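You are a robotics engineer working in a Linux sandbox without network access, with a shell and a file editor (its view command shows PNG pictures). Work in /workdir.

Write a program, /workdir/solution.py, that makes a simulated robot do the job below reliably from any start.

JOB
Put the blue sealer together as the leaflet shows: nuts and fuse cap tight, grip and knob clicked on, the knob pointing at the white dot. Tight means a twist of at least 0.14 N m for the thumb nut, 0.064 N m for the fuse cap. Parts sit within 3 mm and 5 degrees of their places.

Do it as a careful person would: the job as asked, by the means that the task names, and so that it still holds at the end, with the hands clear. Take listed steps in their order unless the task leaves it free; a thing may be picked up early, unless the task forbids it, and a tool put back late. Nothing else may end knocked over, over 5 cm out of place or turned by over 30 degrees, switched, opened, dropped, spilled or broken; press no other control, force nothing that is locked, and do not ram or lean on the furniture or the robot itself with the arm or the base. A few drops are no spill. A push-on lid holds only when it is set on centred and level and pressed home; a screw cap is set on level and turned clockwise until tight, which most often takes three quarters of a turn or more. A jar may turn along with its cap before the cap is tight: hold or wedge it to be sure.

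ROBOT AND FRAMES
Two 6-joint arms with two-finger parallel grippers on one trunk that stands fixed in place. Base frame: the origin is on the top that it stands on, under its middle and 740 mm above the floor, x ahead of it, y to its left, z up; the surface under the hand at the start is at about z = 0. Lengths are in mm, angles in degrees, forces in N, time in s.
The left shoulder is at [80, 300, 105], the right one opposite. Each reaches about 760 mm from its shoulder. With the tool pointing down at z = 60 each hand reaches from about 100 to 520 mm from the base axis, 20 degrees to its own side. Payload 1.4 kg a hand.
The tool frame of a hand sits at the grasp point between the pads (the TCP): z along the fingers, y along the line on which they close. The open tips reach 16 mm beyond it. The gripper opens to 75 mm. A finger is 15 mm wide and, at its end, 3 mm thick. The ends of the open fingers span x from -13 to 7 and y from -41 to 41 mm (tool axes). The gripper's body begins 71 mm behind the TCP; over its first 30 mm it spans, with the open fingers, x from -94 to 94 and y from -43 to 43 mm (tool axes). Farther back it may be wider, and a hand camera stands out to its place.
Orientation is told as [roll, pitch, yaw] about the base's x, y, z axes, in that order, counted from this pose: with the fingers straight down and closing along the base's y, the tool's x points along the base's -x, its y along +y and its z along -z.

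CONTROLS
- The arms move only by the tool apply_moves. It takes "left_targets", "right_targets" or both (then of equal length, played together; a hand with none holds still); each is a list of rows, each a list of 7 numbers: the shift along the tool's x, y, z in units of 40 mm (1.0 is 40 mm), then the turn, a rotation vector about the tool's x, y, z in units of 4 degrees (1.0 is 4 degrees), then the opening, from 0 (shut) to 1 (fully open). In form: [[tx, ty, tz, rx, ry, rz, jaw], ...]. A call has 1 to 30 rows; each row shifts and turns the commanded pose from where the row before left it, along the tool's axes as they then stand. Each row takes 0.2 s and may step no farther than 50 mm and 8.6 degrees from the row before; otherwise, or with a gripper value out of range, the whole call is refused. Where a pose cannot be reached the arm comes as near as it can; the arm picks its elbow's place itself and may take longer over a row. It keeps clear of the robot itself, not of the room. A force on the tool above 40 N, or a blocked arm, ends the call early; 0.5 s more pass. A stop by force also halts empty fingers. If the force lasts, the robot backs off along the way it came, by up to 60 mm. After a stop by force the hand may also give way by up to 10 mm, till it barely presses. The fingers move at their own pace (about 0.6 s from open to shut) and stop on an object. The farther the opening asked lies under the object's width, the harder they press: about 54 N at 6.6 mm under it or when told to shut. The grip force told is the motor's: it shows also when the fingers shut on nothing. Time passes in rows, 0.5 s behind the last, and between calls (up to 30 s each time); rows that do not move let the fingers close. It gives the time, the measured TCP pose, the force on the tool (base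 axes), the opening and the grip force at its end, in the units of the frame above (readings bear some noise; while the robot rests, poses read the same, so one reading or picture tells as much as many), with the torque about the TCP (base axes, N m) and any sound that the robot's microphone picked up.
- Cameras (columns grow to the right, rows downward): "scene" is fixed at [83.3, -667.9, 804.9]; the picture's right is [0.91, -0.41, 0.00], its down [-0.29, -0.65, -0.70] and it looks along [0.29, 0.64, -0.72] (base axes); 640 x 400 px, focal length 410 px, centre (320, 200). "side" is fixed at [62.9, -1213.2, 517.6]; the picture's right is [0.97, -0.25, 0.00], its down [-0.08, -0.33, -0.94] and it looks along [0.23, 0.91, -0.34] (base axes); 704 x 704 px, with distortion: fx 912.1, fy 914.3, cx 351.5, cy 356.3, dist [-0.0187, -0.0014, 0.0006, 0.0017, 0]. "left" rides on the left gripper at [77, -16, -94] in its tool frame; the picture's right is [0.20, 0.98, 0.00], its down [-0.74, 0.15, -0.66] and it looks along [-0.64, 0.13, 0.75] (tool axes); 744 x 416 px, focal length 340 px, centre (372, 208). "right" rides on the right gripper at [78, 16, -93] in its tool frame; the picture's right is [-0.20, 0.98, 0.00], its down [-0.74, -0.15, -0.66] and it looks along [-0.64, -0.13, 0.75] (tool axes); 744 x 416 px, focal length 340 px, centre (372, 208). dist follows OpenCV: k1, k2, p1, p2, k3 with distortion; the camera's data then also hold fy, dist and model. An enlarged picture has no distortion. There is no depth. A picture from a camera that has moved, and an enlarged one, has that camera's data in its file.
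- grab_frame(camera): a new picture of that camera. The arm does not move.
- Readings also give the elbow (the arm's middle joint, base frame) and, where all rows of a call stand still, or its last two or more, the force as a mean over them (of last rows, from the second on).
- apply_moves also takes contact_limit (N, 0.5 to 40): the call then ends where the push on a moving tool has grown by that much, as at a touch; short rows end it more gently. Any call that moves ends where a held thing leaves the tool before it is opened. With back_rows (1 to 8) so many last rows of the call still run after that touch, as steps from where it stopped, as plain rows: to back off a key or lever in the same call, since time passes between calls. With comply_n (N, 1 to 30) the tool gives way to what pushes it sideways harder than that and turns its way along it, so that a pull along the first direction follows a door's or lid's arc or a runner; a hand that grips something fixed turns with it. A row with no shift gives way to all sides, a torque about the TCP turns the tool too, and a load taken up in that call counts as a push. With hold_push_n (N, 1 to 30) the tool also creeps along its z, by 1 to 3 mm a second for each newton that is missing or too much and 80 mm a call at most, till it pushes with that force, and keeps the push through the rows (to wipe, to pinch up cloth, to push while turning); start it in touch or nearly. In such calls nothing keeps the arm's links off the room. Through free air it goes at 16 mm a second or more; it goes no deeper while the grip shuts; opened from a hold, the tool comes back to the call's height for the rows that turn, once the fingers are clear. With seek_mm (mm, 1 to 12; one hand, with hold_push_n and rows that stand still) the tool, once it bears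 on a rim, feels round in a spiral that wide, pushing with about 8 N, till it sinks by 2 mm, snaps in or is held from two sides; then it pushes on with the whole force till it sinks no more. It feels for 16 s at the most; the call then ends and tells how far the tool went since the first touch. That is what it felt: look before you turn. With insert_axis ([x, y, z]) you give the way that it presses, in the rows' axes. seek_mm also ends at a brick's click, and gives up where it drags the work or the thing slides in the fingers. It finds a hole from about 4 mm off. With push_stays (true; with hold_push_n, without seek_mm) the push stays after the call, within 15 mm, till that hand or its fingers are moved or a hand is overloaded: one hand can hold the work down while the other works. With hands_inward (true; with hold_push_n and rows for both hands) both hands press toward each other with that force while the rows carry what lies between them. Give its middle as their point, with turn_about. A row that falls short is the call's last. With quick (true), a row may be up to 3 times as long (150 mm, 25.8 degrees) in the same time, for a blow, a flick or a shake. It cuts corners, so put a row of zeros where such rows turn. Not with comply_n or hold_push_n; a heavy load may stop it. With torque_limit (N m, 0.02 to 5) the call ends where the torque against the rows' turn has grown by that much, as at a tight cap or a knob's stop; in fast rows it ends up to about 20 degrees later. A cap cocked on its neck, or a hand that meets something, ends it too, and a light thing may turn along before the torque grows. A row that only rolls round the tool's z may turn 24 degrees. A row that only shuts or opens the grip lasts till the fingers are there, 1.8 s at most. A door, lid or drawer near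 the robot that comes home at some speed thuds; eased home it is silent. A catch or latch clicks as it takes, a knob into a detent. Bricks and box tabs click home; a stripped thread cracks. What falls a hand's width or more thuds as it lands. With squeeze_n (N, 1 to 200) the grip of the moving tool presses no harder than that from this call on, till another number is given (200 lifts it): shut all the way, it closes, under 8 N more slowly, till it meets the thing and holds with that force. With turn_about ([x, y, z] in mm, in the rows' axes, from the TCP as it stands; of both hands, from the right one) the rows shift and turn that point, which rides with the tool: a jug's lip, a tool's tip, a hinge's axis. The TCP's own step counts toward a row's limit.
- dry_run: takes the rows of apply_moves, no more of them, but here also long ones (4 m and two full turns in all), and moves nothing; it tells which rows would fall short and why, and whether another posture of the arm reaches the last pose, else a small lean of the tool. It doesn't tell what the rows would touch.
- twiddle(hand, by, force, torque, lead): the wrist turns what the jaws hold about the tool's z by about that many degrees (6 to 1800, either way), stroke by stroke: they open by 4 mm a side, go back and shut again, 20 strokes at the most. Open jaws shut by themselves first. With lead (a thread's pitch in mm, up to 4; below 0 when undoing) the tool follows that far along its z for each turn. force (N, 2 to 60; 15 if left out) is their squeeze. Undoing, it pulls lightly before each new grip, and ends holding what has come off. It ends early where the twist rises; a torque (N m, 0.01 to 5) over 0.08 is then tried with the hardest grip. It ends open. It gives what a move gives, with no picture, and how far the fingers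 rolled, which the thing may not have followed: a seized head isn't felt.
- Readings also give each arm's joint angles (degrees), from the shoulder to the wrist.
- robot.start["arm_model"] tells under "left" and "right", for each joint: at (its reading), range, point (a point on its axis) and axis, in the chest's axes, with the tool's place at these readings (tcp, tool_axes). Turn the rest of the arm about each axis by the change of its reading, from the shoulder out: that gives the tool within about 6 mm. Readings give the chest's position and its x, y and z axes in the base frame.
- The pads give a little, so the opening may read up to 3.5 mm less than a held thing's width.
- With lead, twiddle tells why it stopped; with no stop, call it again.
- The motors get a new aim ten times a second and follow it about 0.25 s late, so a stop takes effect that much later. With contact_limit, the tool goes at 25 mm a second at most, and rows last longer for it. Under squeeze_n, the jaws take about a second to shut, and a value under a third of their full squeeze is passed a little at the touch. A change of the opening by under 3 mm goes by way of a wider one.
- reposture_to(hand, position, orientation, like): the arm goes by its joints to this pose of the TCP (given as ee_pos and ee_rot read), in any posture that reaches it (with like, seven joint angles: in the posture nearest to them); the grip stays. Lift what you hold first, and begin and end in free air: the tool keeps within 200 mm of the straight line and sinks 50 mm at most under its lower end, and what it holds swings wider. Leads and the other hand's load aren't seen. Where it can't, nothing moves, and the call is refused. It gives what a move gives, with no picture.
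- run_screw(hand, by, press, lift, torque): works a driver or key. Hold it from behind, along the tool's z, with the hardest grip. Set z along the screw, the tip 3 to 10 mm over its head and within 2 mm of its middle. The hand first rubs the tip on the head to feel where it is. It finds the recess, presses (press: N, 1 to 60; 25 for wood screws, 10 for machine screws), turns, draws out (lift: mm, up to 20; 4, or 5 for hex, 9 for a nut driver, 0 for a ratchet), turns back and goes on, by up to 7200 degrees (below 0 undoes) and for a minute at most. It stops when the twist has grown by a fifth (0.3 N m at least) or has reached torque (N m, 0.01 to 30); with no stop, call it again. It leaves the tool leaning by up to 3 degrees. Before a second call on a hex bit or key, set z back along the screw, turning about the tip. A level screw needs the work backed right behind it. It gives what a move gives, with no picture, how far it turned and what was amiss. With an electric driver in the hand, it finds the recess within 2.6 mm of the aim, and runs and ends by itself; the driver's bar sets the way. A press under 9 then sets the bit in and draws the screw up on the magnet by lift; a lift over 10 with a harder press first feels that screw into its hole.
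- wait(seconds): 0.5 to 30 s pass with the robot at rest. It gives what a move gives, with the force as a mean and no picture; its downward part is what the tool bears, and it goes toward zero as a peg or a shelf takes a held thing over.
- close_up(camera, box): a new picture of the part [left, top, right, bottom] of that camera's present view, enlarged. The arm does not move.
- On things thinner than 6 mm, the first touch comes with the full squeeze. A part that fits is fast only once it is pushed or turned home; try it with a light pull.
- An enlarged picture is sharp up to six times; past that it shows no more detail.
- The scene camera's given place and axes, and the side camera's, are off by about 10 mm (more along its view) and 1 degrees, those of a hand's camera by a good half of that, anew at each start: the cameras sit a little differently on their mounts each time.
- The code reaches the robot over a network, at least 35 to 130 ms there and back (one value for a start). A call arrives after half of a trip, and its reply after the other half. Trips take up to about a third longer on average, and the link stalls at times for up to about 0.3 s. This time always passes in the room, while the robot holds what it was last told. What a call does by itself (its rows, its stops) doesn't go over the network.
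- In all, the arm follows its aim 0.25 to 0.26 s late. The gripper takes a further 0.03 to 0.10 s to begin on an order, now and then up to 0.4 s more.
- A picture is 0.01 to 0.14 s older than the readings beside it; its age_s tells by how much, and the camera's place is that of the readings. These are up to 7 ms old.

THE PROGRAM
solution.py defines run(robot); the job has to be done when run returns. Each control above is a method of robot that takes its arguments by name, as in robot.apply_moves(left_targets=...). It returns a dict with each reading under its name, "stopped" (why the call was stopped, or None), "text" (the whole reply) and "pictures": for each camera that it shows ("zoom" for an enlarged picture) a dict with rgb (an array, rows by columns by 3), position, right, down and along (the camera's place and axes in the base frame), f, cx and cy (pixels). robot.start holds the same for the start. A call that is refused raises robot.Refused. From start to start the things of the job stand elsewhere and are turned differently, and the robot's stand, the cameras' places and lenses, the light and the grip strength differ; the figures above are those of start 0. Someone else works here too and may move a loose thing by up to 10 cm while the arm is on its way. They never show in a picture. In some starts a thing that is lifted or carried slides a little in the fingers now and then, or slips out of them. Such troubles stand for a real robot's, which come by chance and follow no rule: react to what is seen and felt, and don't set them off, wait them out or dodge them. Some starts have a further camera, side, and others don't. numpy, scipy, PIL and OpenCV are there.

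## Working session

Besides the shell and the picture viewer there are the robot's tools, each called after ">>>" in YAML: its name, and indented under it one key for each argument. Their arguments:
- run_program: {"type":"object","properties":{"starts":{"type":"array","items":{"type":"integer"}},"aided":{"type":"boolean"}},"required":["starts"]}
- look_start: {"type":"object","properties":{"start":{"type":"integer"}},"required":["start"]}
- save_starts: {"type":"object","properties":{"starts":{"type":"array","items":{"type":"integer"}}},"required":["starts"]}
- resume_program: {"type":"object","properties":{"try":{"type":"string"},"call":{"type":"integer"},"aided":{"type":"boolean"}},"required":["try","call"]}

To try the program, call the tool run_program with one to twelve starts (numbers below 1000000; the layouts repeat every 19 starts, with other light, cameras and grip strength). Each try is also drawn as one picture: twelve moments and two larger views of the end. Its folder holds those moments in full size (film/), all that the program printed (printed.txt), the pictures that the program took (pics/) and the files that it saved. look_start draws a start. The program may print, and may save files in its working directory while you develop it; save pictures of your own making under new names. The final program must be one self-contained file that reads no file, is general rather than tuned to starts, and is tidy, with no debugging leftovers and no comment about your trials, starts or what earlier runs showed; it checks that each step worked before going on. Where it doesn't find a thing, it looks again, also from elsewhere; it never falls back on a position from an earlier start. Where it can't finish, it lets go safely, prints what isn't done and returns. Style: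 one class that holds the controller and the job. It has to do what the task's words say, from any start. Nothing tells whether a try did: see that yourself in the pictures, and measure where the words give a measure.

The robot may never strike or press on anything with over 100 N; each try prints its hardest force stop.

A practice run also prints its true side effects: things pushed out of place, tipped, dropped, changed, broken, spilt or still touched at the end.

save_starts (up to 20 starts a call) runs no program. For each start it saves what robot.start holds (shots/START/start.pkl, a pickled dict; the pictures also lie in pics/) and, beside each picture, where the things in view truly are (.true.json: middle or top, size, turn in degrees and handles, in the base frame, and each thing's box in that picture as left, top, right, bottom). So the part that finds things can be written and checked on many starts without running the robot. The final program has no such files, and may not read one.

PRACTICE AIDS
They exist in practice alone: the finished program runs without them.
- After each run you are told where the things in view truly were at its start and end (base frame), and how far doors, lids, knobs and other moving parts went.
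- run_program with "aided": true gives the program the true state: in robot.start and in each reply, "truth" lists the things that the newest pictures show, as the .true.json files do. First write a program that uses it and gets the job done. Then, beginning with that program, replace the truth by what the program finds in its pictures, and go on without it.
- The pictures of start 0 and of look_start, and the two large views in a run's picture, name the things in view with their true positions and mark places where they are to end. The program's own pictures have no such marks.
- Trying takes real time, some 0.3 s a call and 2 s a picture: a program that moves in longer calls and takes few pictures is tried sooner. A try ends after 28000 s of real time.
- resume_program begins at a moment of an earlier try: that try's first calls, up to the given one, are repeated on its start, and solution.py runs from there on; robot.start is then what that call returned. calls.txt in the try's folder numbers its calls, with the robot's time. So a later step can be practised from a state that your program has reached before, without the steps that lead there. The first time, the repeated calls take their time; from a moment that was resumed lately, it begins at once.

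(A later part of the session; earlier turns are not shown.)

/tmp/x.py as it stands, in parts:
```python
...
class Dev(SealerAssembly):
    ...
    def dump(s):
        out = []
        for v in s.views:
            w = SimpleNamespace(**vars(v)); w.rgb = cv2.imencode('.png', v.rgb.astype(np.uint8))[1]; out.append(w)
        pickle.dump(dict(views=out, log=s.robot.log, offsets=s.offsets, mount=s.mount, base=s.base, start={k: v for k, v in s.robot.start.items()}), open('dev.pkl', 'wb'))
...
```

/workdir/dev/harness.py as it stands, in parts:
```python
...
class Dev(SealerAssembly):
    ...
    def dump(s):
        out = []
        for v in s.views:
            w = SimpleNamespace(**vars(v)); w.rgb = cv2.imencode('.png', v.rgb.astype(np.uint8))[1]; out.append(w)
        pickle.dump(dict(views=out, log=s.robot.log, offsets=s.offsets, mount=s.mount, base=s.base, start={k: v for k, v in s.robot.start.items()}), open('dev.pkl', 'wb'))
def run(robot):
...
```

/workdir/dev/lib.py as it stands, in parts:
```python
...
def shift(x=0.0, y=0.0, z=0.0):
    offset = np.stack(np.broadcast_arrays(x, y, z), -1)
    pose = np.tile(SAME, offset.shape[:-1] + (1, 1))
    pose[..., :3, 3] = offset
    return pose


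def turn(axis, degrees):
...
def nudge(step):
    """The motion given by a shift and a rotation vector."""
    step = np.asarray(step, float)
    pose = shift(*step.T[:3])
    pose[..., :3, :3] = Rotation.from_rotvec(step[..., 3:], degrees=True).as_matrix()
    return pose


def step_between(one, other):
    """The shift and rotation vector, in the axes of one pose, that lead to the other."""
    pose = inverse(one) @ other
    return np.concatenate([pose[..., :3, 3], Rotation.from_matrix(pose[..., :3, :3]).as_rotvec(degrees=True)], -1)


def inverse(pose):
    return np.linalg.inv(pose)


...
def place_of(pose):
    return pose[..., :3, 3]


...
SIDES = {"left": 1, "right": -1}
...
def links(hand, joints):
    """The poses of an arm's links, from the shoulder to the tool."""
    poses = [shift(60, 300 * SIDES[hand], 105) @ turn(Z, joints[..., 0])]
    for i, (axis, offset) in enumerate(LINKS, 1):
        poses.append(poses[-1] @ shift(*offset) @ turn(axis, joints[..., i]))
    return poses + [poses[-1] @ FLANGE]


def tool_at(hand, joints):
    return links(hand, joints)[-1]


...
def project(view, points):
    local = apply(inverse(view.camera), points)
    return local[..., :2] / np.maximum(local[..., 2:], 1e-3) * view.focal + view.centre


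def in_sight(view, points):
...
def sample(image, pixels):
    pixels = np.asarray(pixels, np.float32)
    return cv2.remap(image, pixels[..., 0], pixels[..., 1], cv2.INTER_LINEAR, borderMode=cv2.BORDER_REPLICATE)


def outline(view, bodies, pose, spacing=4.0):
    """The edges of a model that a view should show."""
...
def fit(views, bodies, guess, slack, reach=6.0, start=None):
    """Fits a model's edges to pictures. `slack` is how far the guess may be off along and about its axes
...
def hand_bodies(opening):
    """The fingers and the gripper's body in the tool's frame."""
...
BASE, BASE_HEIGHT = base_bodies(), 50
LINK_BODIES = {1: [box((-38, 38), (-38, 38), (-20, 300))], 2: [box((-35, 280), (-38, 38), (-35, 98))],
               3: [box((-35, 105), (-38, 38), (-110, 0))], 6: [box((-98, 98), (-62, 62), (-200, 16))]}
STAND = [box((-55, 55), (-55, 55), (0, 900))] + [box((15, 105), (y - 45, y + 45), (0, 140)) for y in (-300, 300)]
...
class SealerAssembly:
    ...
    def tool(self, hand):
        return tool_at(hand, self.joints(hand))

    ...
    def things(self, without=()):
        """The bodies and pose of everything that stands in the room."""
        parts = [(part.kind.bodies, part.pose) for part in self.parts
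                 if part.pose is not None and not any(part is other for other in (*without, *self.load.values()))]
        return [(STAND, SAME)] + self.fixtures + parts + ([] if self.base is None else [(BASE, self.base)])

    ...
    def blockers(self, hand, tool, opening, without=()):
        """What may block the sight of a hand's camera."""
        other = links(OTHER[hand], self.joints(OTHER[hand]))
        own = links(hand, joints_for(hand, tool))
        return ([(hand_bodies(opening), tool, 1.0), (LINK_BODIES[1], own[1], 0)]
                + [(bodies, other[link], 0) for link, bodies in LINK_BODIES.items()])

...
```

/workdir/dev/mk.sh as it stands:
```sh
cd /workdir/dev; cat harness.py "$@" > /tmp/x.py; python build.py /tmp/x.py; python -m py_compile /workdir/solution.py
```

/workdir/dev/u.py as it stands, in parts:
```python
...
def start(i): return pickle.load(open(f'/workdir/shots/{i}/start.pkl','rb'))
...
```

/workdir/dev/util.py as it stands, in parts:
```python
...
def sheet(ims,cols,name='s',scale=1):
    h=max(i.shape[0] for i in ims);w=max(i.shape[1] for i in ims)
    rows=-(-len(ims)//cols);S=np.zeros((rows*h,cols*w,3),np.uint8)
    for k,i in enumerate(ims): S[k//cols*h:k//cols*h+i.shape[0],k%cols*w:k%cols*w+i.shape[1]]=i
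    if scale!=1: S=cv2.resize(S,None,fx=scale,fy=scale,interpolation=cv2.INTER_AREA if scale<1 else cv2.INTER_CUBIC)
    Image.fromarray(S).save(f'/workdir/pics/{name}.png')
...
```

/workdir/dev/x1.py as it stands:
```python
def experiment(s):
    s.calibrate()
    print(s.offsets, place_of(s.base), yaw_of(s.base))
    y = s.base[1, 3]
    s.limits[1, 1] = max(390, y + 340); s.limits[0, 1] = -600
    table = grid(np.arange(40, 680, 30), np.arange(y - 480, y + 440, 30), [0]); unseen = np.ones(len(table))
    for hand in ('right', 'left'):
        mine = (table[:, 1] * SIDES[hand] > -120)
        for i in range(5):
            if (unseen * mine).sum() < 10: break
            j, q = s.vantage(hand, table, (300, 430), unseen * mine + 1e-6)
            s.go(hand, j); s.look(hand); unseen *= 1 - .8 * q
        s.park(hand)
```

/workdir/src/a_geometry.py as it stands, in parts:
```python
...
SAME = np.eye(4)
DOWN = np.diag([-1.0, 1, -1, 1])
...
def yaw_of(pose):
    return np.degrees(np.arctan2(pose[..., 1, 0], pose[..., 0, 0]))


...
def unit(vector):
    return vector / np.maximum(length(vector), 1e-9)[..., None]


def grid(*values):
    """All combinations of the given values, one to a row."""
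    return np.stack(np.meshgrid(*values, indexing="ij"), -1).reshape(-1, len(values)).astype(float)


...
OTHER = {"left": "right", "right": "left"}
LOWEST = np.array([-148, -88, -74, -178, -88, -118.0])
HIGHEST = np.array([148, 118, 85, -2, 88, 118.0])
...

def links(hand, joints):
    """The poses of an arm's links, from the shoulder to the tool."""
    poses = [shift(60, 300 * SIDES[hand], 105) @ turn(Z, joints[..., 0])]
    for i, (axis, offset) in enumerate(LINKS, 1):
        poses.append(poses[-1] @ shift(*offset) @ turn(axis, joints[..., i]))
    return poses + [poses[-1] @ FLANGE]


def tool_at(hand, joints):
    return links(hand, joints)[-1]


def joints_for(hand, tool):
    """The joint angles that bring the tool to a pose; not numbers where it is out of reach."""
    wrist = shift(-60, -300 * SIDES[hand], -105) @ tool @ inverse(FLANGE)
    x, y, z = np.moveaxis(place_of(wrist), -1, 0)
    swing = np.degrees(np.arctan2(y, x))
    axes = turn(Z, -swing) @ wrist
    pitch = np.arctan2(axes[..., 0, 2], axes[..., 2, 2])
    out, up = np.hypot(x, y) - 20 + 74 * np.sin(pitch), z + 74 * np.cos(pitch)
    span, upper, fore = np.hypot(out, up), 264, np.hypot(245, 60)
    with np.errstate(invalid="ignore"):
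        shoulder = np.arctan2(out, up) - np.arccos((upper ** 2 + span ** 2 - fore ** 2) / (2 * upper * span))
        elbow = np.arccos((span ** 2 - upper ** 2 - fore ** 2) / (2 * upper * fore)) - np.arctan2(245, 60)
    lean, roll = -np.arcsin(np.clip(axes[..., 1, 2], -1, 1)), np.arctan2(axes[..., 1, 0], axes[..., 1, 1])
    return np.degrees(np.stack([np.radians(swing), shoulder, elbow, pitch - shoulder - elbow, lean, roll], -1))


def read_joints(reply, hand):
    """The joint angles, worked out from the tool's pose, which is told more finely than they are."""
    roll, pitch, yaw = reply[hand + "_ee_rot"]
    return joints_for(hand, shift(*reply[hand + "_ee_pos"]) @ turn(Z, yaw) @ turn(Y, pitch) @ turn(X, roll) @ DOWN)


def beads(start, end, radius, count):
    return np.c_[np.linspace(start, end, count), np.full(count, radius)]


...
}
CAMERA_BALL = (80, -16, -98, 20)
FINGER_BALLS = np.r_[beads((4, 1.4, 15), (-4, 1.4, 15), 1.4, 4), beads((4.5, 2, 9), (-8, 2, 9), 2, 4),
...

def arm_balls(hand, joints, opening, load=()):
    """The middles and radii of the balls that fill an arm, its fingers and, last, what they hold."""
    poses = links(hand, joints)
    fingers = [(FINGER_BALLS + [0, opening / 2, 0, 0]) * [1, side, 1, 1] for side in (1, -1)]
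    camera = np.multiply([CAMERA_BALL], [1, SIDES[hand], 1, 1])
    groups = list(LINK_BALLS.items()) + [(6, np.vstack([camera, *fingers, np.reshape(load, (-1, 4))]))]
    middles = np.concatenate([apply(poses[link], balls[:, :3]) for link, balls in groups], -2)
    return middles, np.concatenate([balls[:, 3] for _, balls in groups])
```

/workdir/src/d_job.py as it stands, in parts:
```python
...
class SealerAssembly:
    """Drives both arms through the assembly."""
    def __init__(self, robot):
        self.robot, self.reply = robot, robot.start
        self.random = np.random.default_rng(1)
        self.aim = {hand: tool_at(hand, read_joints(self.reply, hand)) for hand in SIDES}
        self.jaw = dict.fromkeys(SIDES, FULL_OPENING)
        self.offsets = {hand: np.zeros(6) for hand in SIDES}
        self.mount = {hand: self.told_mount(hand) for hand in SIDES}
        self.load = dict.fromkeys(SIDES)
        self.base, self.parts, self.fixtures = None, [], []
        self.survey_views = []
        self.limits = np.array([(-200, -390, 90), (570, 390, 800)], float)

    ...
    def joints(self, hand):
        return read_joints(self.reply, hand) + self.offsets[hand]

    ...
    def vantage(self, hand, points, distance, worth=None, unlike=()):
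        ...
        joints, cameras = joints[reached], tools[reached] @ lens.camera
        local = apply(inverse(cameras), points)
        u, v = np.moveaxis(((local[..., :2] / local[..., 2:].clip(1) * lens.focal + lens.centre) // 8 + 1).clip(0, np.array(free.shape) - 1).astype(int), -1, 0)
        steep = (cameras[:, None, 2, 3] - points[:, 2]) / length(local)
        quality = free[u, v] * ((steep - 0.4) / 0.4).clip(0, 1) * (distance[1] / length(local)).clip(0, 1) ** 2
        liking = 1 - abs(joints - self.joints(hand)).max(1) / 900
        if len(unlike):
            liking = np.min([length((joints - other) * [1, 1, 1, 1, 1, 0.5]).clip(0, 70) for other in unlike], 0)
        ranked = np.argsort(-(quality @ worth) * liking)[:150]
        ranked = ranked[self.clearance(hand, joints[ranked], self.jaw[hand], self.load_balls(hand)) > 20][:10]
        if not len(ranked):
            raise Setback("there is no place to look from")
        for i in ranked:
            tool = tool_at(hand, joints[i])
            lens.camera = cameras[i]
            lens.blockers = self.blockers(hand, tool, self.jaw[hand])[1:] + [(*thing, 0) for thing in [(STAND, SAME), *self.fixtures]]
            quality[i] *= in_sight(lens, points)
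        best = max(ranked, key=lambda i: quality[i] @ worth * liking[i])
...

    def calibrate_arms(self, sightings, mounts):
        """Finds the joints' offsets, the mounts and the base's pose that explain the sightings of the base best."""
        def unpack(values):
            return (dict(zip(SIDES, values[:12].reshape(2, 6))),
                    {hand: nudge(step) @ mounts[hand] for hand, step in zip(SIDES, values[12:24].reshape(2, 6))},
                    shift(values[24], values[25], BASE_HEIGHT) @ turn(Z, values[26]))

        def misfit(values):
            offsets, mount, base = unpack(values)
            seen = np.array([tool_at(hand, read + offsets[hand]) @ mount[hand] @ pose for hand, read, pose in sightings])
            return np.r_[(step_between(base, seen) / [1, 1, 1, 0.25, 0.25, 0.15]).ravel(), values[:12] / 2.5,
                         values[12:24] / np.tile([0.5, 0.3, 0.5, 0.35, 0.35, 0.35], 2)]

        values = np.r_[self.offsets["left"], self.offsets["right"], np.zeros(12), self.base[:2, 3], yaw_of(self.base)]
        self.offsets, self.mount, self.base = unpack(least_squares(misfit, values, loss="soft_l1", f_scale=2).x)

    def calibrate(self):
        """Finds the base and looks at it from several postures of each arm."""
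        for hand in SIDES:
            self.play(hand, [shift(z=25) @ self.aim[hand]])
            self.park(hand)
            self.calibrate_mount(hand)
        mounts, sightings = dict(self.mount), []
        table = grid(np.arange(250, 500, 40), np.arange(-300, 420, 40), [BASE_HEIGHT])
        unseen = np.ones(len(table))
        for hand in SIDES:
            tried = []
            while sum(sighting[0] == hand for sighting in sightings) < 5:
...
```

```bash
cd /workdir/dev; cat >> u.py <<'EOF'
def load(d):
    D=pickle.load(open(d+'/dev.pkl','rb'))
    for v in D['views']: v.rgb=cv2.imdecode(v.rgb,1).astype(np.float32);v.fields={}
    return D
def runs(*ns): return sorted([d for n in ns for d in rundir(n)],key=lambda d:int(d.split('start')[1]))
def sno(d): return int(d.split('start')[1])
def truth(i):
    sys.path.insert(0,'/workdir');from truth_tab import things
    return things(i%19)
def true_base(i):
    t=[t for t in truth(i) if t['name']=='sealer base'][0];return shift(*t['centre'][:2])@turn(Z,t['yaw'])@shift(-20,24,50)
EOF
cat > c1.py <<'EOF'
from u import *
out={}
print([t for t in truth(6) if t['name']=='sealer base'])
for d in runs(9,10):
    D=load(d);S=[];m0={}
    for v in D['views']:
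        if v.hand not in m0 and v.focal>400: pass
    for v in D['views'][4:]:
        v.camera0=v.camera;tool=tool_at(v.hand,v.read+D['offsets'][v.hand]);v.camera=tool@D['mount'][v.hand]
        v.blockers=[(hand_bodies(75),tool,1.5)]+v.blockers[1:]
        x,sc=fit([v],BASE,D['base'],(40,40,40,6,6,6),12);n=len(outline(v,BASE,x).points)
        if sc>.62 and n>120: S.append((v.hand,v.read,inverse(v.camera)@x,sc,n,step_between(D['base'],x)))
    out[sno(d)]=(S,D['offsets'],D['mount'],D['base'])
    if sno(d) in(6,13,12):
        for s in S: print(sno(d),s[0],s[1],round(s[3],2),s[4],s[5])
pickle.dump(out,open('sight.pkl','wb'))
EOF
python c1.py
```

```text
[{'name': 'sealer base', 'centre': [408.0, -2.0, 45.0], 'size': [290.0, 128.0, 90.0], 'yaw': -88.0, 'tilt': 0, 'foot_top_z': [0.0, 90.0], 'box': [0, 0, 141, 143]}]
6 left [-33.91 -11.19   0.94 -12.68  -8.29  70.2 ] 0.93 267 [-0.64 -0.45 -0.3  -0.17  0.09 -0.09]
6 left [ -40.87   17.43  -29.85   -6.07   14.37 -101.9 ] 0.93 298 [-1.43 -0.52 -0.68 -0.19 -0.16 -0.08]
6 left [-47.51 -15.61  29.11 -49.47  30.19 -93.12] 0.94 316 [ 0.8   0.22  1.65  0.03 -0.2   0.11]
6 left [-53.25  27.36 -50.3  -14.15  16.42  95.49] 0.92 297 [-0.91 -0.22  0.63 -0.11 -0.25  0.34]
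6 left [ -6.64  13.92 -14.47 -16.45 -57.56  25.97] 0.74 313 [ 2.67  3.25 -9.12  0.35 -2.17 -1.12]
6 right [ 29.57  17.3  -21.66 -22.77  18.15 -44.92] 0.91 292 [-0.82 -1.23 -1.15 -0.25  0.28  0.34]
6 right [ 54.64   7.7   -1.55 -23.27 -30.67  78.08] 0.88 366 [-1.09 -1.26  0.68 -0.07  0.07  0.18]
6 right [ 23.11 -26.34  40.52 -59.87  29.25 -89.93] 0.93 349 [ 1.    0.39 -0.26 -0.07  0.19 -0.06]
6 right [ 58.87   3.72  -3.75 -51.87 -24.28 -91.72] 0.94 269 [ 0.45  0.82  0.83 -0.31  0.37 -0.49]
6 right [ 36.84  19.29 -32.42 -12.23   5.26 105.31] 0.94 232 [ 0.99  1.02 -0.44 -0.02  0.04  0.03]
6 right [ 20.6   -5.15   0.5  -12.44  40.18 -78.97] 0.87 275 [-0.52 -0.92 -1.84 -0.2   0.3   0.24]
6 right [  8.57  11.33 -18.81 -27.32  20.04 -81.86] 0.85 154 [ 2.49 -0.59  3.99 -0.35  4.15  0.04]
6 right [ 32.15  14.06 -22.6  -13.31   7.1  -85.81] 0.9 246 [ 1.71  0.32 -2.66 -0.04 -0.18 -0.08]
6 left [-16.47 -18.77  16.53  -8.14 -32.03  66.05] 0.95 266 [-0.81 -2.22 -3.19 -0.66  0.31 -0.2 ]
6 left [-14.48   3.29  -7.82 -23.55 -28.49  87.54] 0.94 202 [-0.04 -0.87 -4.36  1.57 -0.31 -0.05]
13 left [-40.55   5.89 -16.81 -10.85  -8.92  72.8 ] 0.91 265 [ 2.3  -1.68 -0.49 -0.82 -0.62 -0.14]
13 left [  5.64 -37.91  28.54 -38.81 -18.93 102.82] 0.89 210 [-1.06  0.78  0.63 -0.15 -0.44  0.05]
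13 left [ -19.69  -12.7     2.89  -13.46    5.39 -109.46] 0.93 293 [-0.39  0.23 -0.06 -0.24 -0.18 -0.28]
13 left [-11.16  -2.98  10.35 -27.8  -40.79   7.99] 0.94 373 [-1.93 -0.87 -0.13 -0.55 -0.11 -0.14]
13 left [ -7.24 -12.12  10.22 -14.14 -22.51  85.54] 0.91 267 [-0.85 -0.31 -1.08  0.32 -0.4   0.06]
13 left [-61.55  -6.03   5.55 -12.5   40.39 -54.24] 0.88 279 [ 0.37  0.29  0.77 -0.   -0.55 -0.14]
13 right [ 40.31  -1.97  -0.28 -52.09  29.24 -73.01] 0.93 308 [-0.63  2.08  0.71  0.12  0.72  0.22]
13 right [ 72.66  15.72  -3.27 -33.99 -32.29  82.28] 0.88 279 [ 1.05 -0.66  0.92 -0.23  0.72 -0.03]
13 right [ 13.4   22.26 -11.69  -4.54  60.63 -38.07] 0.87 311 [ 0.59  0.56 -2.58  0.22  0.73 -0.08]
13 right [ 51.17  39.76 -59.91  -2.99   7.19  93.03] 0.93 212 [ 0.16  0.51  1.88 -0.06  0.18  0.54]
13 right [ 13.33  -9.17   2.76  -7.    36.74 -62.03] 0.91 173 [ 0.14 -2.13 -3.83 -0.08  0.43  0.57]
13 right [  0.57  -3.19  21.77 -19.95  50.12 -72.16] 0.89 152 [ 1.6  -0.59 -3.11 -0.28  0.54 -0.11]
13 right [ 25.53   2.98  10.13  -8.48  56.24 -48.23] 0.9 191 [-0.08 -2.66 -2.25 -0.04  0.41  0.43]
13 right [  33.33   10.9    -0.57  -48.93   -5.91 -110.78] 0.91 148 [ 2.14  0.25 -1.63  0.2   0.1  -0.03]
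13 left [  8.97  17.17 -25.06 -16.08 -21.12  91.82] 0.91 168 [ 0.42 -0.91  0.14 -0.05 -0.62 -0.29]
```

```bash
cd /workdir/dev; cat > c2.py <<'EOF'
from u import *
out=pickle.load(open('sight.pkl','rb'))
def fkx(h,q,P):
    q=q+P['d']+P['g']*(q-[0,0,0,-20,0,0])/30
    L=links(h,q)
    # gravity lever arms about j2,j3,j4
    cm=place_of(L[6]@shift(-44,0,-130));rad=L[0][...,:3,0]
    lev=lambda k,p:((p-place_of(L[k]))*rad).sum(-1)
    f=place_of(L[2]@shift(122,0,60));up=place_of(L[1]@shift(0,0,132))
    t=np.zeros_like(q);t[:,1]=(lev(1,cm)+.8*lev(1,f)+.8*lev(1,up))/500;t[:,2]=(lev(2,cm)+.8*lev(2,f))/350;t[:,3]=lev(3,cm)/100
    t[:,4]=np.sin(np.radians(q[:,4]))
    q=q+P['f']*t
    A=shift(60,300*SIDES[h],105)
    return A@nudge(P['b'])@inverse(A)@tool_at(h,q)
def trial(names,sig,show=False):
    res=[];pars=[]
    for i,(S,off,mount,base) in out.items():
        if i in(12,16): continue
        B=true_base(i)
        for h in SIDES:
            s=[x for x in S if x[0]==h and x[4]>200 and abs(x[5][3:]).max()<1.2]
            q=np.array([x[1] for x in s]);O=np.array([x[2] for x in s])
            def un(v):
                P={k:np.zeros(6) for k in 'dgfbm'}
                for k,n in enumerate(names): P[n]=v[6*k:6*k+6]*sig[n]
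                return P
            def r(v):
                P=un(v);return step_between(B@nudge(v[-6:]*[.3,.3,.01,.01,.01,.3]),fkx(h,q,P)@nudge(P['m'])@mount[h]@O)
            x=least_squares(lambda v:np.r_[(r(v)/[1,1,1,.2,.2,.15]).ravel(),v],np.zeros(6*len(names)+6))
            res.append(r(x.x));pars.append(np.concatenate([un(x.x)[n] for n in names]));J=x.jac
            ev.append(x.cost+.5*np.linalg.slogdet(J.T@J)[1])
    R=np.vstack(res);P=np.array(pars)
    print(names,'rms',np.sqrt((R**2).mean(0)),'neg log evidence',round(np.mean(ev),2));ev.clear()
    for k,n in enumerate(names): print('   ',n,'mean',P[:,6*k:6*k+6].mean(0),'sd',P[:,6*k:6*k+6].std(0))
ev=[]
sig=dict(d=np.full(6,2.5),m=np.array([.7,.4,.7,.35,.35,.35]),g=np.full(6,.3),f=np.full(6,1.),b=np.array([3,3,3,.6,.6,.01]))
for n in ('dm','dmb','dmg','dmf','dmbgf'): trial(n,sig)
trial('dm',{**sig,'m':np.array([3,3,3,.6,.6,.6])})
EOF
OMP_NUM_THREADS=1 python c2.py
```

```text
dm rms [1.42 1.34 1.92 0.28 0.22 0.23] neg log evidence 71.51
    d mean [ 0.12  0.16 -0.04  0.41 -0.71  0.45] sd [0.97 1.54 1.43 2.56 1.08 2.31]
    m mean [ 0.22  0.07 -0.2   0.03 -0.03 -0.05] sd [0.48 0.26 1.35 0.17 0.12 0.16]
dmb rms [0.67 0.74 0.67 0.19 0.14 0.16] neg log evidence 47.54
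    d mean [ 0.07  0.21  0.04  0.28 -0.6   0.36] sd [0.7  0.63 0.83 2.5  1.23 2.2 ]
    m mean [ 0.09  0.01 -0.07  0.02 -0.05 -0.01] sd [0.35 0.1  0.33 0.14 0.09 0.07]
    b mean [-0.3   0.58  0.09 -0.13 -0.54  0.  ] sd [6.97 2.63 1.17 0.63 0.34 0.  ]
dmg rms [1.07 0.99 1.13 0.21 0.21 0.2 ] neg log evidence 61.72
    d mean [ 0.09  0.1  -0.02  0.48 -0.69  0.5 ] sd [0.83 1.78 1.63 2.58 1.07 2.29]
    m mean [ 0.12  0.05  0.05 -0.   -0.05 -0.04] sd [0.44 0.18 0.69 0.15 0.11 0.13]
    g mean [-0.    0.13 -0.02 -0.12 -0.01 -0.03] sd [0.27 0.3  0.14 0.23 0.18 0.04]
dmf rms [1.23 1.05 1.1  0.24 0.23 0.21] neg log evidence 62.29
    d mean [ 0.09 -0.16 -0.18  0.31 -0.68  0.52] sd [1.   2.16 1.62 2.66 1.05 2.33]
    m mean [ 0.11  0.03  0.07  0.01 -0.01 -0.03] sd [0.5  0.17 0.78 0.18 0.1  0.12]
    f mean [-0.    0.35  0.15  0.29 -0.05  0.  ] sd [0.   0.77 0.48 0.52 0.5  0.  ]
dmbgf rms [0.6  0.57 0.5  0.14 0.11 0.12] neg log evidence 50.97
    d mean [ 0.05  0.04  0.02  0.38 -0.5   0.39] sd [0.67 0.75 0.8  2.38 1.16 2.19]
    m mean [ 0.12  0.    0.05  0.01 -0.06 -0.01] sd [0.35 0.08 0.25 0.14 0.1  0.07]
    b mean [ 0.31  0.73 -0.39 -0.15 -0.66  0.  ] sd [5.9  2.06 1.35 0.42 0.36 0.  ]
    g mean [-0.06  0.04  0.02 -0.03  0.   -0.03] sd [0.16 0.08 0.08 0.11 0.05 0.04]
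    f mean [ 0.    0.23  0.05  0.17 -0.21 -0.  ] sd [0.   0.29 0.26 0.4  0.26 0.  ]
dm rms [1.15 1.13 1.77 0.27 0.22 0.23] neg log evidence 69.01
    d mean [ 0.12  0.19  0.03  0.31 -0.72  0.46] sd [0.98 1.46 1.75 3.03 1.09 2.26]
    m mean [ 0.41  0.28 -0.7   0.04 -0.03 -0.03] sd [1.05 0.93 4.38 0.18 0.11 0.14]
```

```bash
cd /workdir/dev; python - <<'EOF'
s=open('c2.py').read()
s=s[:s.index("for n in ('dm'")].replace("J=x.jac","J=x.jac\n            if show: print(i,h[0],*[un(x.x)[n].round(1) for n in names if n!='m'])")
s+='''
sig['b']=np.array([8,4,2,1,1,.01]);trial('dmb',sig,True)
sig['f']=np.array([.01,.4,.3,.4,.3,.01]);trial('dmbf',sig)
'''
open('c3.py','w').write(s)
EOF
OMP_NUM_THREADS=1 python c3.py
```

```text
0 l [ 0.4 -0.1  0.4  3.2 -0.6 -0.5] [10.3  0.3 -0.9  0.3 -0.3  0. ]
0 r [ 0.7  0.4  0.2  0.5 -0.3  2.7] [ 4.1 -3.2  0.6 -0.4 -0.5  0. ]
1 l [ 0.2 -1.   0.5 -2.1 -1.  -0.3] [-6.5  1.7  0.4  0.6  0.   0. ]
1 r [-0.9  0.1  0.1  2.4  1.4  3.9] [ 8.7  0.3  1.2 -1.  -0.1 -0. ]
2 l [ 0.2  0.6  0.2  2.1  0.3 -2.9] [ 7.  -2.7 -1.   0.3 -1.1  0. ]
2 r [ 0.7  0.4  0.1  1.9 -0.7  2.1] [ 8.7 -3.   0.5 -0.9 -0.6  0. ]
3 l [ 0.1 -0.5  0.9  0.5  0.1 -1.5] [ 3.9 -1.5  0.3  0.  -0.1  0. ]
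3 r [-0.2  1.  -3.   5.7 -1.6  5. ] [11.1  0.6 -1.  -1.7  0.  -0. ]
4 l [-0.1 -0.4 -0.8 -3.  -0.5  1.6] [-15.9   3.6  -0.3   0.6   0.2  -0. ]
4 r [ 0.4  0.3 -0.1  0.  -1.3 -0.4] [-1.9  0.1  0.2 -0.4 -0.5  0. ]
6 l [ 0.3 -0.3  0.  -5.2 -1.8 -0.8] [-18.2   2.7   0.4   1.   -0.7   0. ]
6 r [-0.5  0.4  0.2  1.1 -0.1 -3.9] [ 2.5  0.1 -0.  -0.7 -0.8 -0. ]
7 l [ 0.2 -0.2  0.3 -1.2 -1.9  1.6] [-2.7  5.9  1.2  0.8 -0.5  0. ]
7 r [-1.2  1.   0.4  2.1  2.7 -0.3] [ 7.3 -1.6 -0.3 -0.7 -1.3 -0. ]
9 l [ 0.6  0.5 -0.3 -3.2 -2.1 -0.3] [-15.9   4.2   0.1   0.5  -0.5   0. ]
9 r [-1.   0.2  0.2  1.   1.2  2. ] [-2.7  2.6  1.1 -0.7 -0.9 -0. ]
11 l [-0.5  0.1  0.7  2.  -0.6 -0.5] [ 8.4  3.2 -0.5 -0.3 -0.4 -0. ]
11 r [-0.3  0.9  0.3  2.2 -0.9  0.5] [ 4.   1.8  1.1 -0.4 -0.9 -0. ]
13 l [ 0.8  0.3  0.5  2.6 -2.2 -0.8] [10.8  1.3 -0.5  0.3 -0.6  0. ]
13 r [ 0.2  0.7 -1.  -4.8 -1.9  2.5] [-25.8   4.4   0.2  -0.4  -0.6   0. ]
14 l [ 1.2  0.1  0.6  0.9 -2.6  3. ] [ 2.4  3.4 -1.5  0.5 -1.1  0. ]
14 r [ 0.  -0.3 -0.3 -2.9  0.4 -0.5] [-11.   -3.6  -0.   -1.2  -0.6   0. ]
18 l [ 0.1 -0.1  0.2 -0.   0.5 -3.5] [-0.9 -3.9 -0.2  0.5 -0.5  0. ]
18 r [ 0.6  0.3  0.7  0.3 -0.6 -0.6] [ 5.4 -3.4  0.7 -0.7 -1.1  0. ]
dmb rms [0.64 0.7  0.6  0.18 0.14 0.15] neg log evidence 45.01
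    d mean [ 0.09  0.19  0.05  0.26 -0.58  0.33] sd [0.57 0.47 0.78 2.59 1.25 2.19]
    m mean [ 0.08  0.01 -0.06  0.01 -0.05 -0.01] sd [0.34 0.09 0.24 0.14 0.1  0.06]
    b mean [-0.29  0.53  0.07 -0.18 -0.56  0.  ] sd [10.08  2.84  0.74  0.71  0.38  0.  ]
dmbf rms [0.58 0.62 0.51 0.16 0.12 0.14] neg log evidence 44.57
    d mean [ 0.08 -0.03  0.13  0.24 -0.55  0.33] sd [0.55 0.54 0.78 2.58 1.23 2.17]
    m mean [ 0.08  0.   -0.    0.01 -0.04 -0.01] sd [0.34 0.09 0.18 0.14 0.1  0.06]
    b mean [ 0.31  0.72 -0.08 -0.16 -0.63  0.  ] sd [9.72 2.61 0.64 0.64 0.43 0.  ]
    f mean [ 0.    0.17  0.04  0.13 -0.08  0.  ] sd [0.   0.19 0.11 0.19 0.15 0.  ]
```

```bash
cd /workdir/dev; python - <<'EOF'
s=open('c3.py').read()
s=s.replace("if show: print(i,h[0],*[un(x.x)[n].round(1) for n in names if n!='m'])","if show: q0=read_joints(start(i),h)[None];EE.append(place_of(fkx(h,q0,un(x.x))[0])-place_of(tool_at(h,q0[0])));RR.append(un(x.x)['b'][3]*SIDES[h])")
s=s[:s.index("sig['b']=np.array([8")]+"EE=[];RR=[];sig['b']=np.array([15,5,2,1,1,.01]);trial('dmb',sig,True);print(np.mean(EE,0),np.std(EE,0),np.mean(RR),np.std(RR))\n"
open('c3.py','w').write(s)
EOF
OMP_NUM_THREADS=1 python c3.py
cd ../src; python - <<'EOF'
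s=open('a_geometry.py').read()
s=s.replace('''def links(hand, joints):
    """The poses of an arm's links, from the shoulder to the tool."""
    poses = [shift(60, 300 * SIDES[hand], 105) @ turn(Z, joints[..., 0])]''','''def links(root, joints):
    """The poses of an arm's links, from the shoulder to the tool."""
    poses = [root @ turn(Z, joints[..., 0])]''')
s=s.replace("def tool_at(hand, joints):\n    return links(hand, joints)[-1]","def tool_at(root, joints):\n    return links(root, joints)[-1]")
s=s.replace("def joints_for(hand, tool):","def joints_for(root, tool):").replace("shift(-60, -300 * SIDES[hand], -105) @ tool","inverse(root) @ tool")
s=s.replace("return joints_for(hand, shift(","return joints_for(ROOTS[hand], shift(")
s=s.replace('LOWEST =','ROOTS = {hand: shift(60, 300 * side, 105) for hand, side in SIDES.items()}\nLOWEST =')
s=s.replace("def arm_balls(hand, joints, opening, load=()):","def arm_balls(hand, root, joints, opening, load=()):").replace("poses = links(hand, joints)\n    fingers","poses = links(root, joints)\n    fingers")
s=s.replace("CAMERA_BALL = (80, -16, -98, 20)","CAMERA_BALL = (80, -16, -100, 22)")
open('a_geometry.py','w').write(s)
EOF
grep -n "tool_at\|links(\|joints_for\|arm_balls" d_job.py
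```

```text
dmb rms [0.63 0.69 0.6  0.18 0.14 0.15] neg log evidence 45.07
    d mean [ 0.09  0.19  0.05  0.26 -0.58  0.33] sd [0.57 0.46 0.76 2.6  1.26 2.19]
    m mean [ 0.08  0.01 -0.06  0.01 -0.05 -0.01] sd [0.33 0.1  0.23 0.14 0.1  0.06]
    b mean [-0.27  0.55  0.07 -0.18 -0.56  0.  ] sd [10.79  3.17  0.77  0.71  0.38  0.  ]
[-1.61 -0.77  2.62] [2.63 1.9  1.95] 0.6134012755363865 0.3924309087036475
19:        self.aim = {hand: tool_at(hand, read_joints(self.reply, hand)) for hand in SIDES}
40:        return tool_at(hand, self.joints(hand))
67:        middles, radii = arm_balls(hand, joints[within], self.opening(hand) if opening is None else opening, load)
81:        others, sizes = arm_balls(OTHER[hand], self.joints(OTHER[hand]), FULL_OPENING)
110:                self.aim[hand] = tool_at(hand, read_joints(reply, hand))
132:        poses = tool_at(hand, fine - self.offsets[hand])
144:        other = links(OTHER[hand], self.joints(OTHER[hand]))
145:        own = links(hand, joints_for(hand, tool))
184:        joints = joints_for(hand, tools)
199:            tool = tool_at(hand, joints[i])
254:            seen = np.array([tool_at(hand, read + offsets[hand]) @ mount[hand] @ pose for hand, read, pose in sightings])
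```

```bash
cd /workdir/src; python - <<'EOF'
s=open('d_job.py').read()
s=s.replace("self.aim = {hand: tool_at(hand, read_joints(self.reply, hand)) for hand in SIDES}","self.aim = {hand: read_tool(self.reply, hand) for hand in SIDES}")
s=s.replace("        self.offsets = {hand: np.zeros(6) for hand in SIDES}\n","        self.roots, self.offsets = dict(ROOTS), {hand: np.zeros(6) for hand in SIDES}\n")
s=s.replace("return tool_at(hand, self.joints(hand))","return tool_at(self.roots[hand], self.joints(hand))")
s=s.replace("arm_balls(hand, joints[within],","arm_balls(hand, self.roots[hand], joints[within],")
s=s.replace("arm_balls(OTHER[hand], self.joints","arm_balls(OTHER[hand], self.roots[OTHER[hand]], self.joints")
s=s.replace("self.aim[hand] = tool_at(hand, read_joints(reply, hand))","self.aim[hand] = read_tool(reply, hand)")
s=s.replace("tool_at(hand, fine - self.offsets[hand])","tool_at(ROOTS[hand], fine - self.offsets[hand])")
s=s.replace("links(OTHER[hand], self.joints","links(self.roots[OTHER[hand]], self.joints")
s=s.replace("links(hand, joints_for(hand, tool))","links(self.roots[hand], joints_for(self.roots[hand], tool))")
s=s.replace("joints = joints_for(hand, tools)","joints = joints_for(self.roots[hand], tools)")
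s=s.replace("tool = tool_at(hand, joints[i])","tool = tool_at(self.roots[hand], joints[i])")
s=s.replace('''        ranked = np.argsort(-(quality @ worth) * liking)[:150]
''','''        ranked = np.argsort(-(quality @ worth) * liking)[:700]
''')
i=s.index("    def calibrate_arms");j=s.index("    def calibrate(self)")
s=s[:i]+'''    def calibrate_arms(self, sightings, mounts):
        """Finds the errors of the arms and the pose of the base that explain the sightings of the base best."""
        spread = np.r_[1, 1, 1, 3, 2, 3, 0.5, 0.3, 0.5, 0.35, 0.35, 0.35, 15, 6, 4, 0.7, 0.7, 0.01]

        def unpack(values):
            errors = dict(zip(SIDES, (values[:36].reshape(2, 18) * spread).reshape(2, 3, 6)))
            return ({hand: errors[hand][0] for hand in SIDES}, {hand: nudge(errors[hand][1]) @ mounts[hand] for hand in SIDES},
                    {hand: ROOTS[hand] @ nudge(errors[hand][2]) for hand in SIDES},
                    shift(values[36], values[37], BASE_HEIGHT) @ turn(Z, values[38]))

        def misfit(values):
            offsets, mount, roots, base = unpack(values)
            misfits = [values[:36]]
            for hand in SIDES:
                reads = np.array([first[hand]] + [read for by, read, _ in sightings if by == hand])
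                tools = tool_at(roots[hand], reads + offsets[hand])
                misfits.append((place_of(tools[0]) - self.robot.start[hand + "_ee_pos"]) / 4)
                if len(tools) > 1:
                    seen = tools[1:] @ mount[hand] @ [pose for by, _, pose in sightings if by == hand]
                    misfits.append((step_between(base, seen) / [1, 1, 1, 0.25, 0.2, 0.2]).ravel())
            return np.concatenate(misfits)

        first = {hand: read_joints(self.robot.start, hand) for hand in SIDES}
        values = least_squares(misfit, np.r_[np.zeros(36), self.base[:2, 3], yaw_of(self.base)], loss="soft_l1", f_scale=2.5).x
        self.offsets, self.mount, self.roots, self.base = unpack(values)

'''+s[j:]
open('d_job.py','w').write(s)
s=open('a_geometry.py').read()
i=s.index("def read_joints");j=s.index("def beads")
s=s[:i]+'''def read_tool(reply, hand):
    roll, pitch, yaw = reply[hand + "_ee_rot"]
    return shift(*reply[hand + "_ee_pos"]) @ turn(Z, yaw) @ turn(Y, pitch) @ turn(X, roll) @ DOWN


def read_joints(reply, hand):
    """The joint angles, worked out from the tool's pose, which is told more finely than they are."""
    return joints_for(ROOTS[hand], read_tool(reply, hand))


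'''+s[j:]
open('a_geometry.py','w').write(s)
EOF
cd ../dev; sed -i 's/offsets=s.offsets,/offsets=s.offsets, roots=s.roots,/' harness.py; sh mk.sh x1.py
cat > c4.py <<'EOF'
# recalibrate logged surveys offline -> cache
from u import *
out=pickle.load(open('sight.pkl','rb'));C={}
for d in runs(9,10):
    i=sno(d)
    if i in(12,16): continue
    D=pickle.load(open(d+'/dev.pkl','rb'))
    class R: start=D['start']
    s=SealerAssembly(R);S,off,mount,s.base=out[i]
    sg=[x[:3] for h in SIDES for x in [x for x in S if x[0]==h][:5]]
    t=time.time();s.calibrate_arms(sg,mount);print(i,step_between(true_base(i),s.base),round(time.time()-t,1))
    C[i]=(d,s.offsets,s.mount,s.roots,s.base)
pickle.dump(C,open('cal.pkl','wb'))
EOF
cat >> u.py <<'EOF'
def survey(i):
    d,off,mount,roots,base=pickle.load(open('/workdir/dev/cal.pkl','rb'))[i];D=load(d)
    class R: start=D['start']
    s=SealerAssembly(R);s.offsets,s.mount,s.roots,s.base=off,mount,roots,base;V=D['views'][4:]
    for v in V:
        L=links(roots[v.hand],v.read+off[v.hand]);v.camera=L[6]@mount[v.hand];v.blockers=[(hand_bodies(75),L[6],1.5),(LINK_BODIES[1],L[1],0)]+v.blockers[2:]
    return s,V
def mosaic(V,z=0,area=((0,800),(-600,900)),sc=1.5):
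    xs,ys=np.arange(*area[0],sc)[::-1],np.arange(*area[1],sc)[::-1];cells=grid(xs,ys,[z]).reshape(len(xs),len(ys),3);A=0;W=1e-30
    for v in V:
        c=cells[::4,::4];d=place_of(v.camera)-c;w=in_sight(v,c.reshape(-1,3)).reshape(c.shape[:2])*(unit(d)[...,2].clip(0))**12
        w=cv2.resize(cv2.erode(w,np.ones((2,2))),(len(ys),len(xs)))[...,None];A=A+w*sample(v.rgb,project(v,cells));W=W+w
    return (A/W).astype(np.uint8)
EOF
OMP_NUM_THREADS=1 python c4.py; python - <<'EOF'
from u import *
ims=[]
for i in (0,3,6,13):
    s,V=survey(i);y=s.base[1,3]
    for v in V: v.blockers.append((STAND,SAME,0))
    ims.append((255*(mosaic(V,0,((0,800),(y-620,y+560)))/255)**.8).astype(np.uint8))
sheet(ims,2)
EOF
```

```text
0 [ 0.68  1.36  0.    0.    0.   -0.42] 0.6
1 [-0.57 -0.25  0.    0.    0.    0.2 ] 0.8
2 [-1.33  0.    0.    0.    0.   -0.34] 0.3
3 [-1.21  0.87  0.    0.    0.   -0.09] 0.4
4 [0.47 1.91 0.   0.   0.   0.1 ] 0.6
6 [-0.34  0.4   0.    0.    0.    0.39] 0.5
7 [0.38 0.49 0.   0.   0.   0.46] 0.4
9 [0.47 2.12 0.   0.   0.   0.67] 0.4
11 [-1.37  0.82  0.    0.    0.    0.63] 0.3
13 [-0.35  1.77  0.    0.    0.    0.38] 0.6
14 [ 0.25  1.62  0.    0.    0.   -0.48] 0.5
18 [-0.51  0.83  0.    0.    0.   -0.57] 0.4
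```

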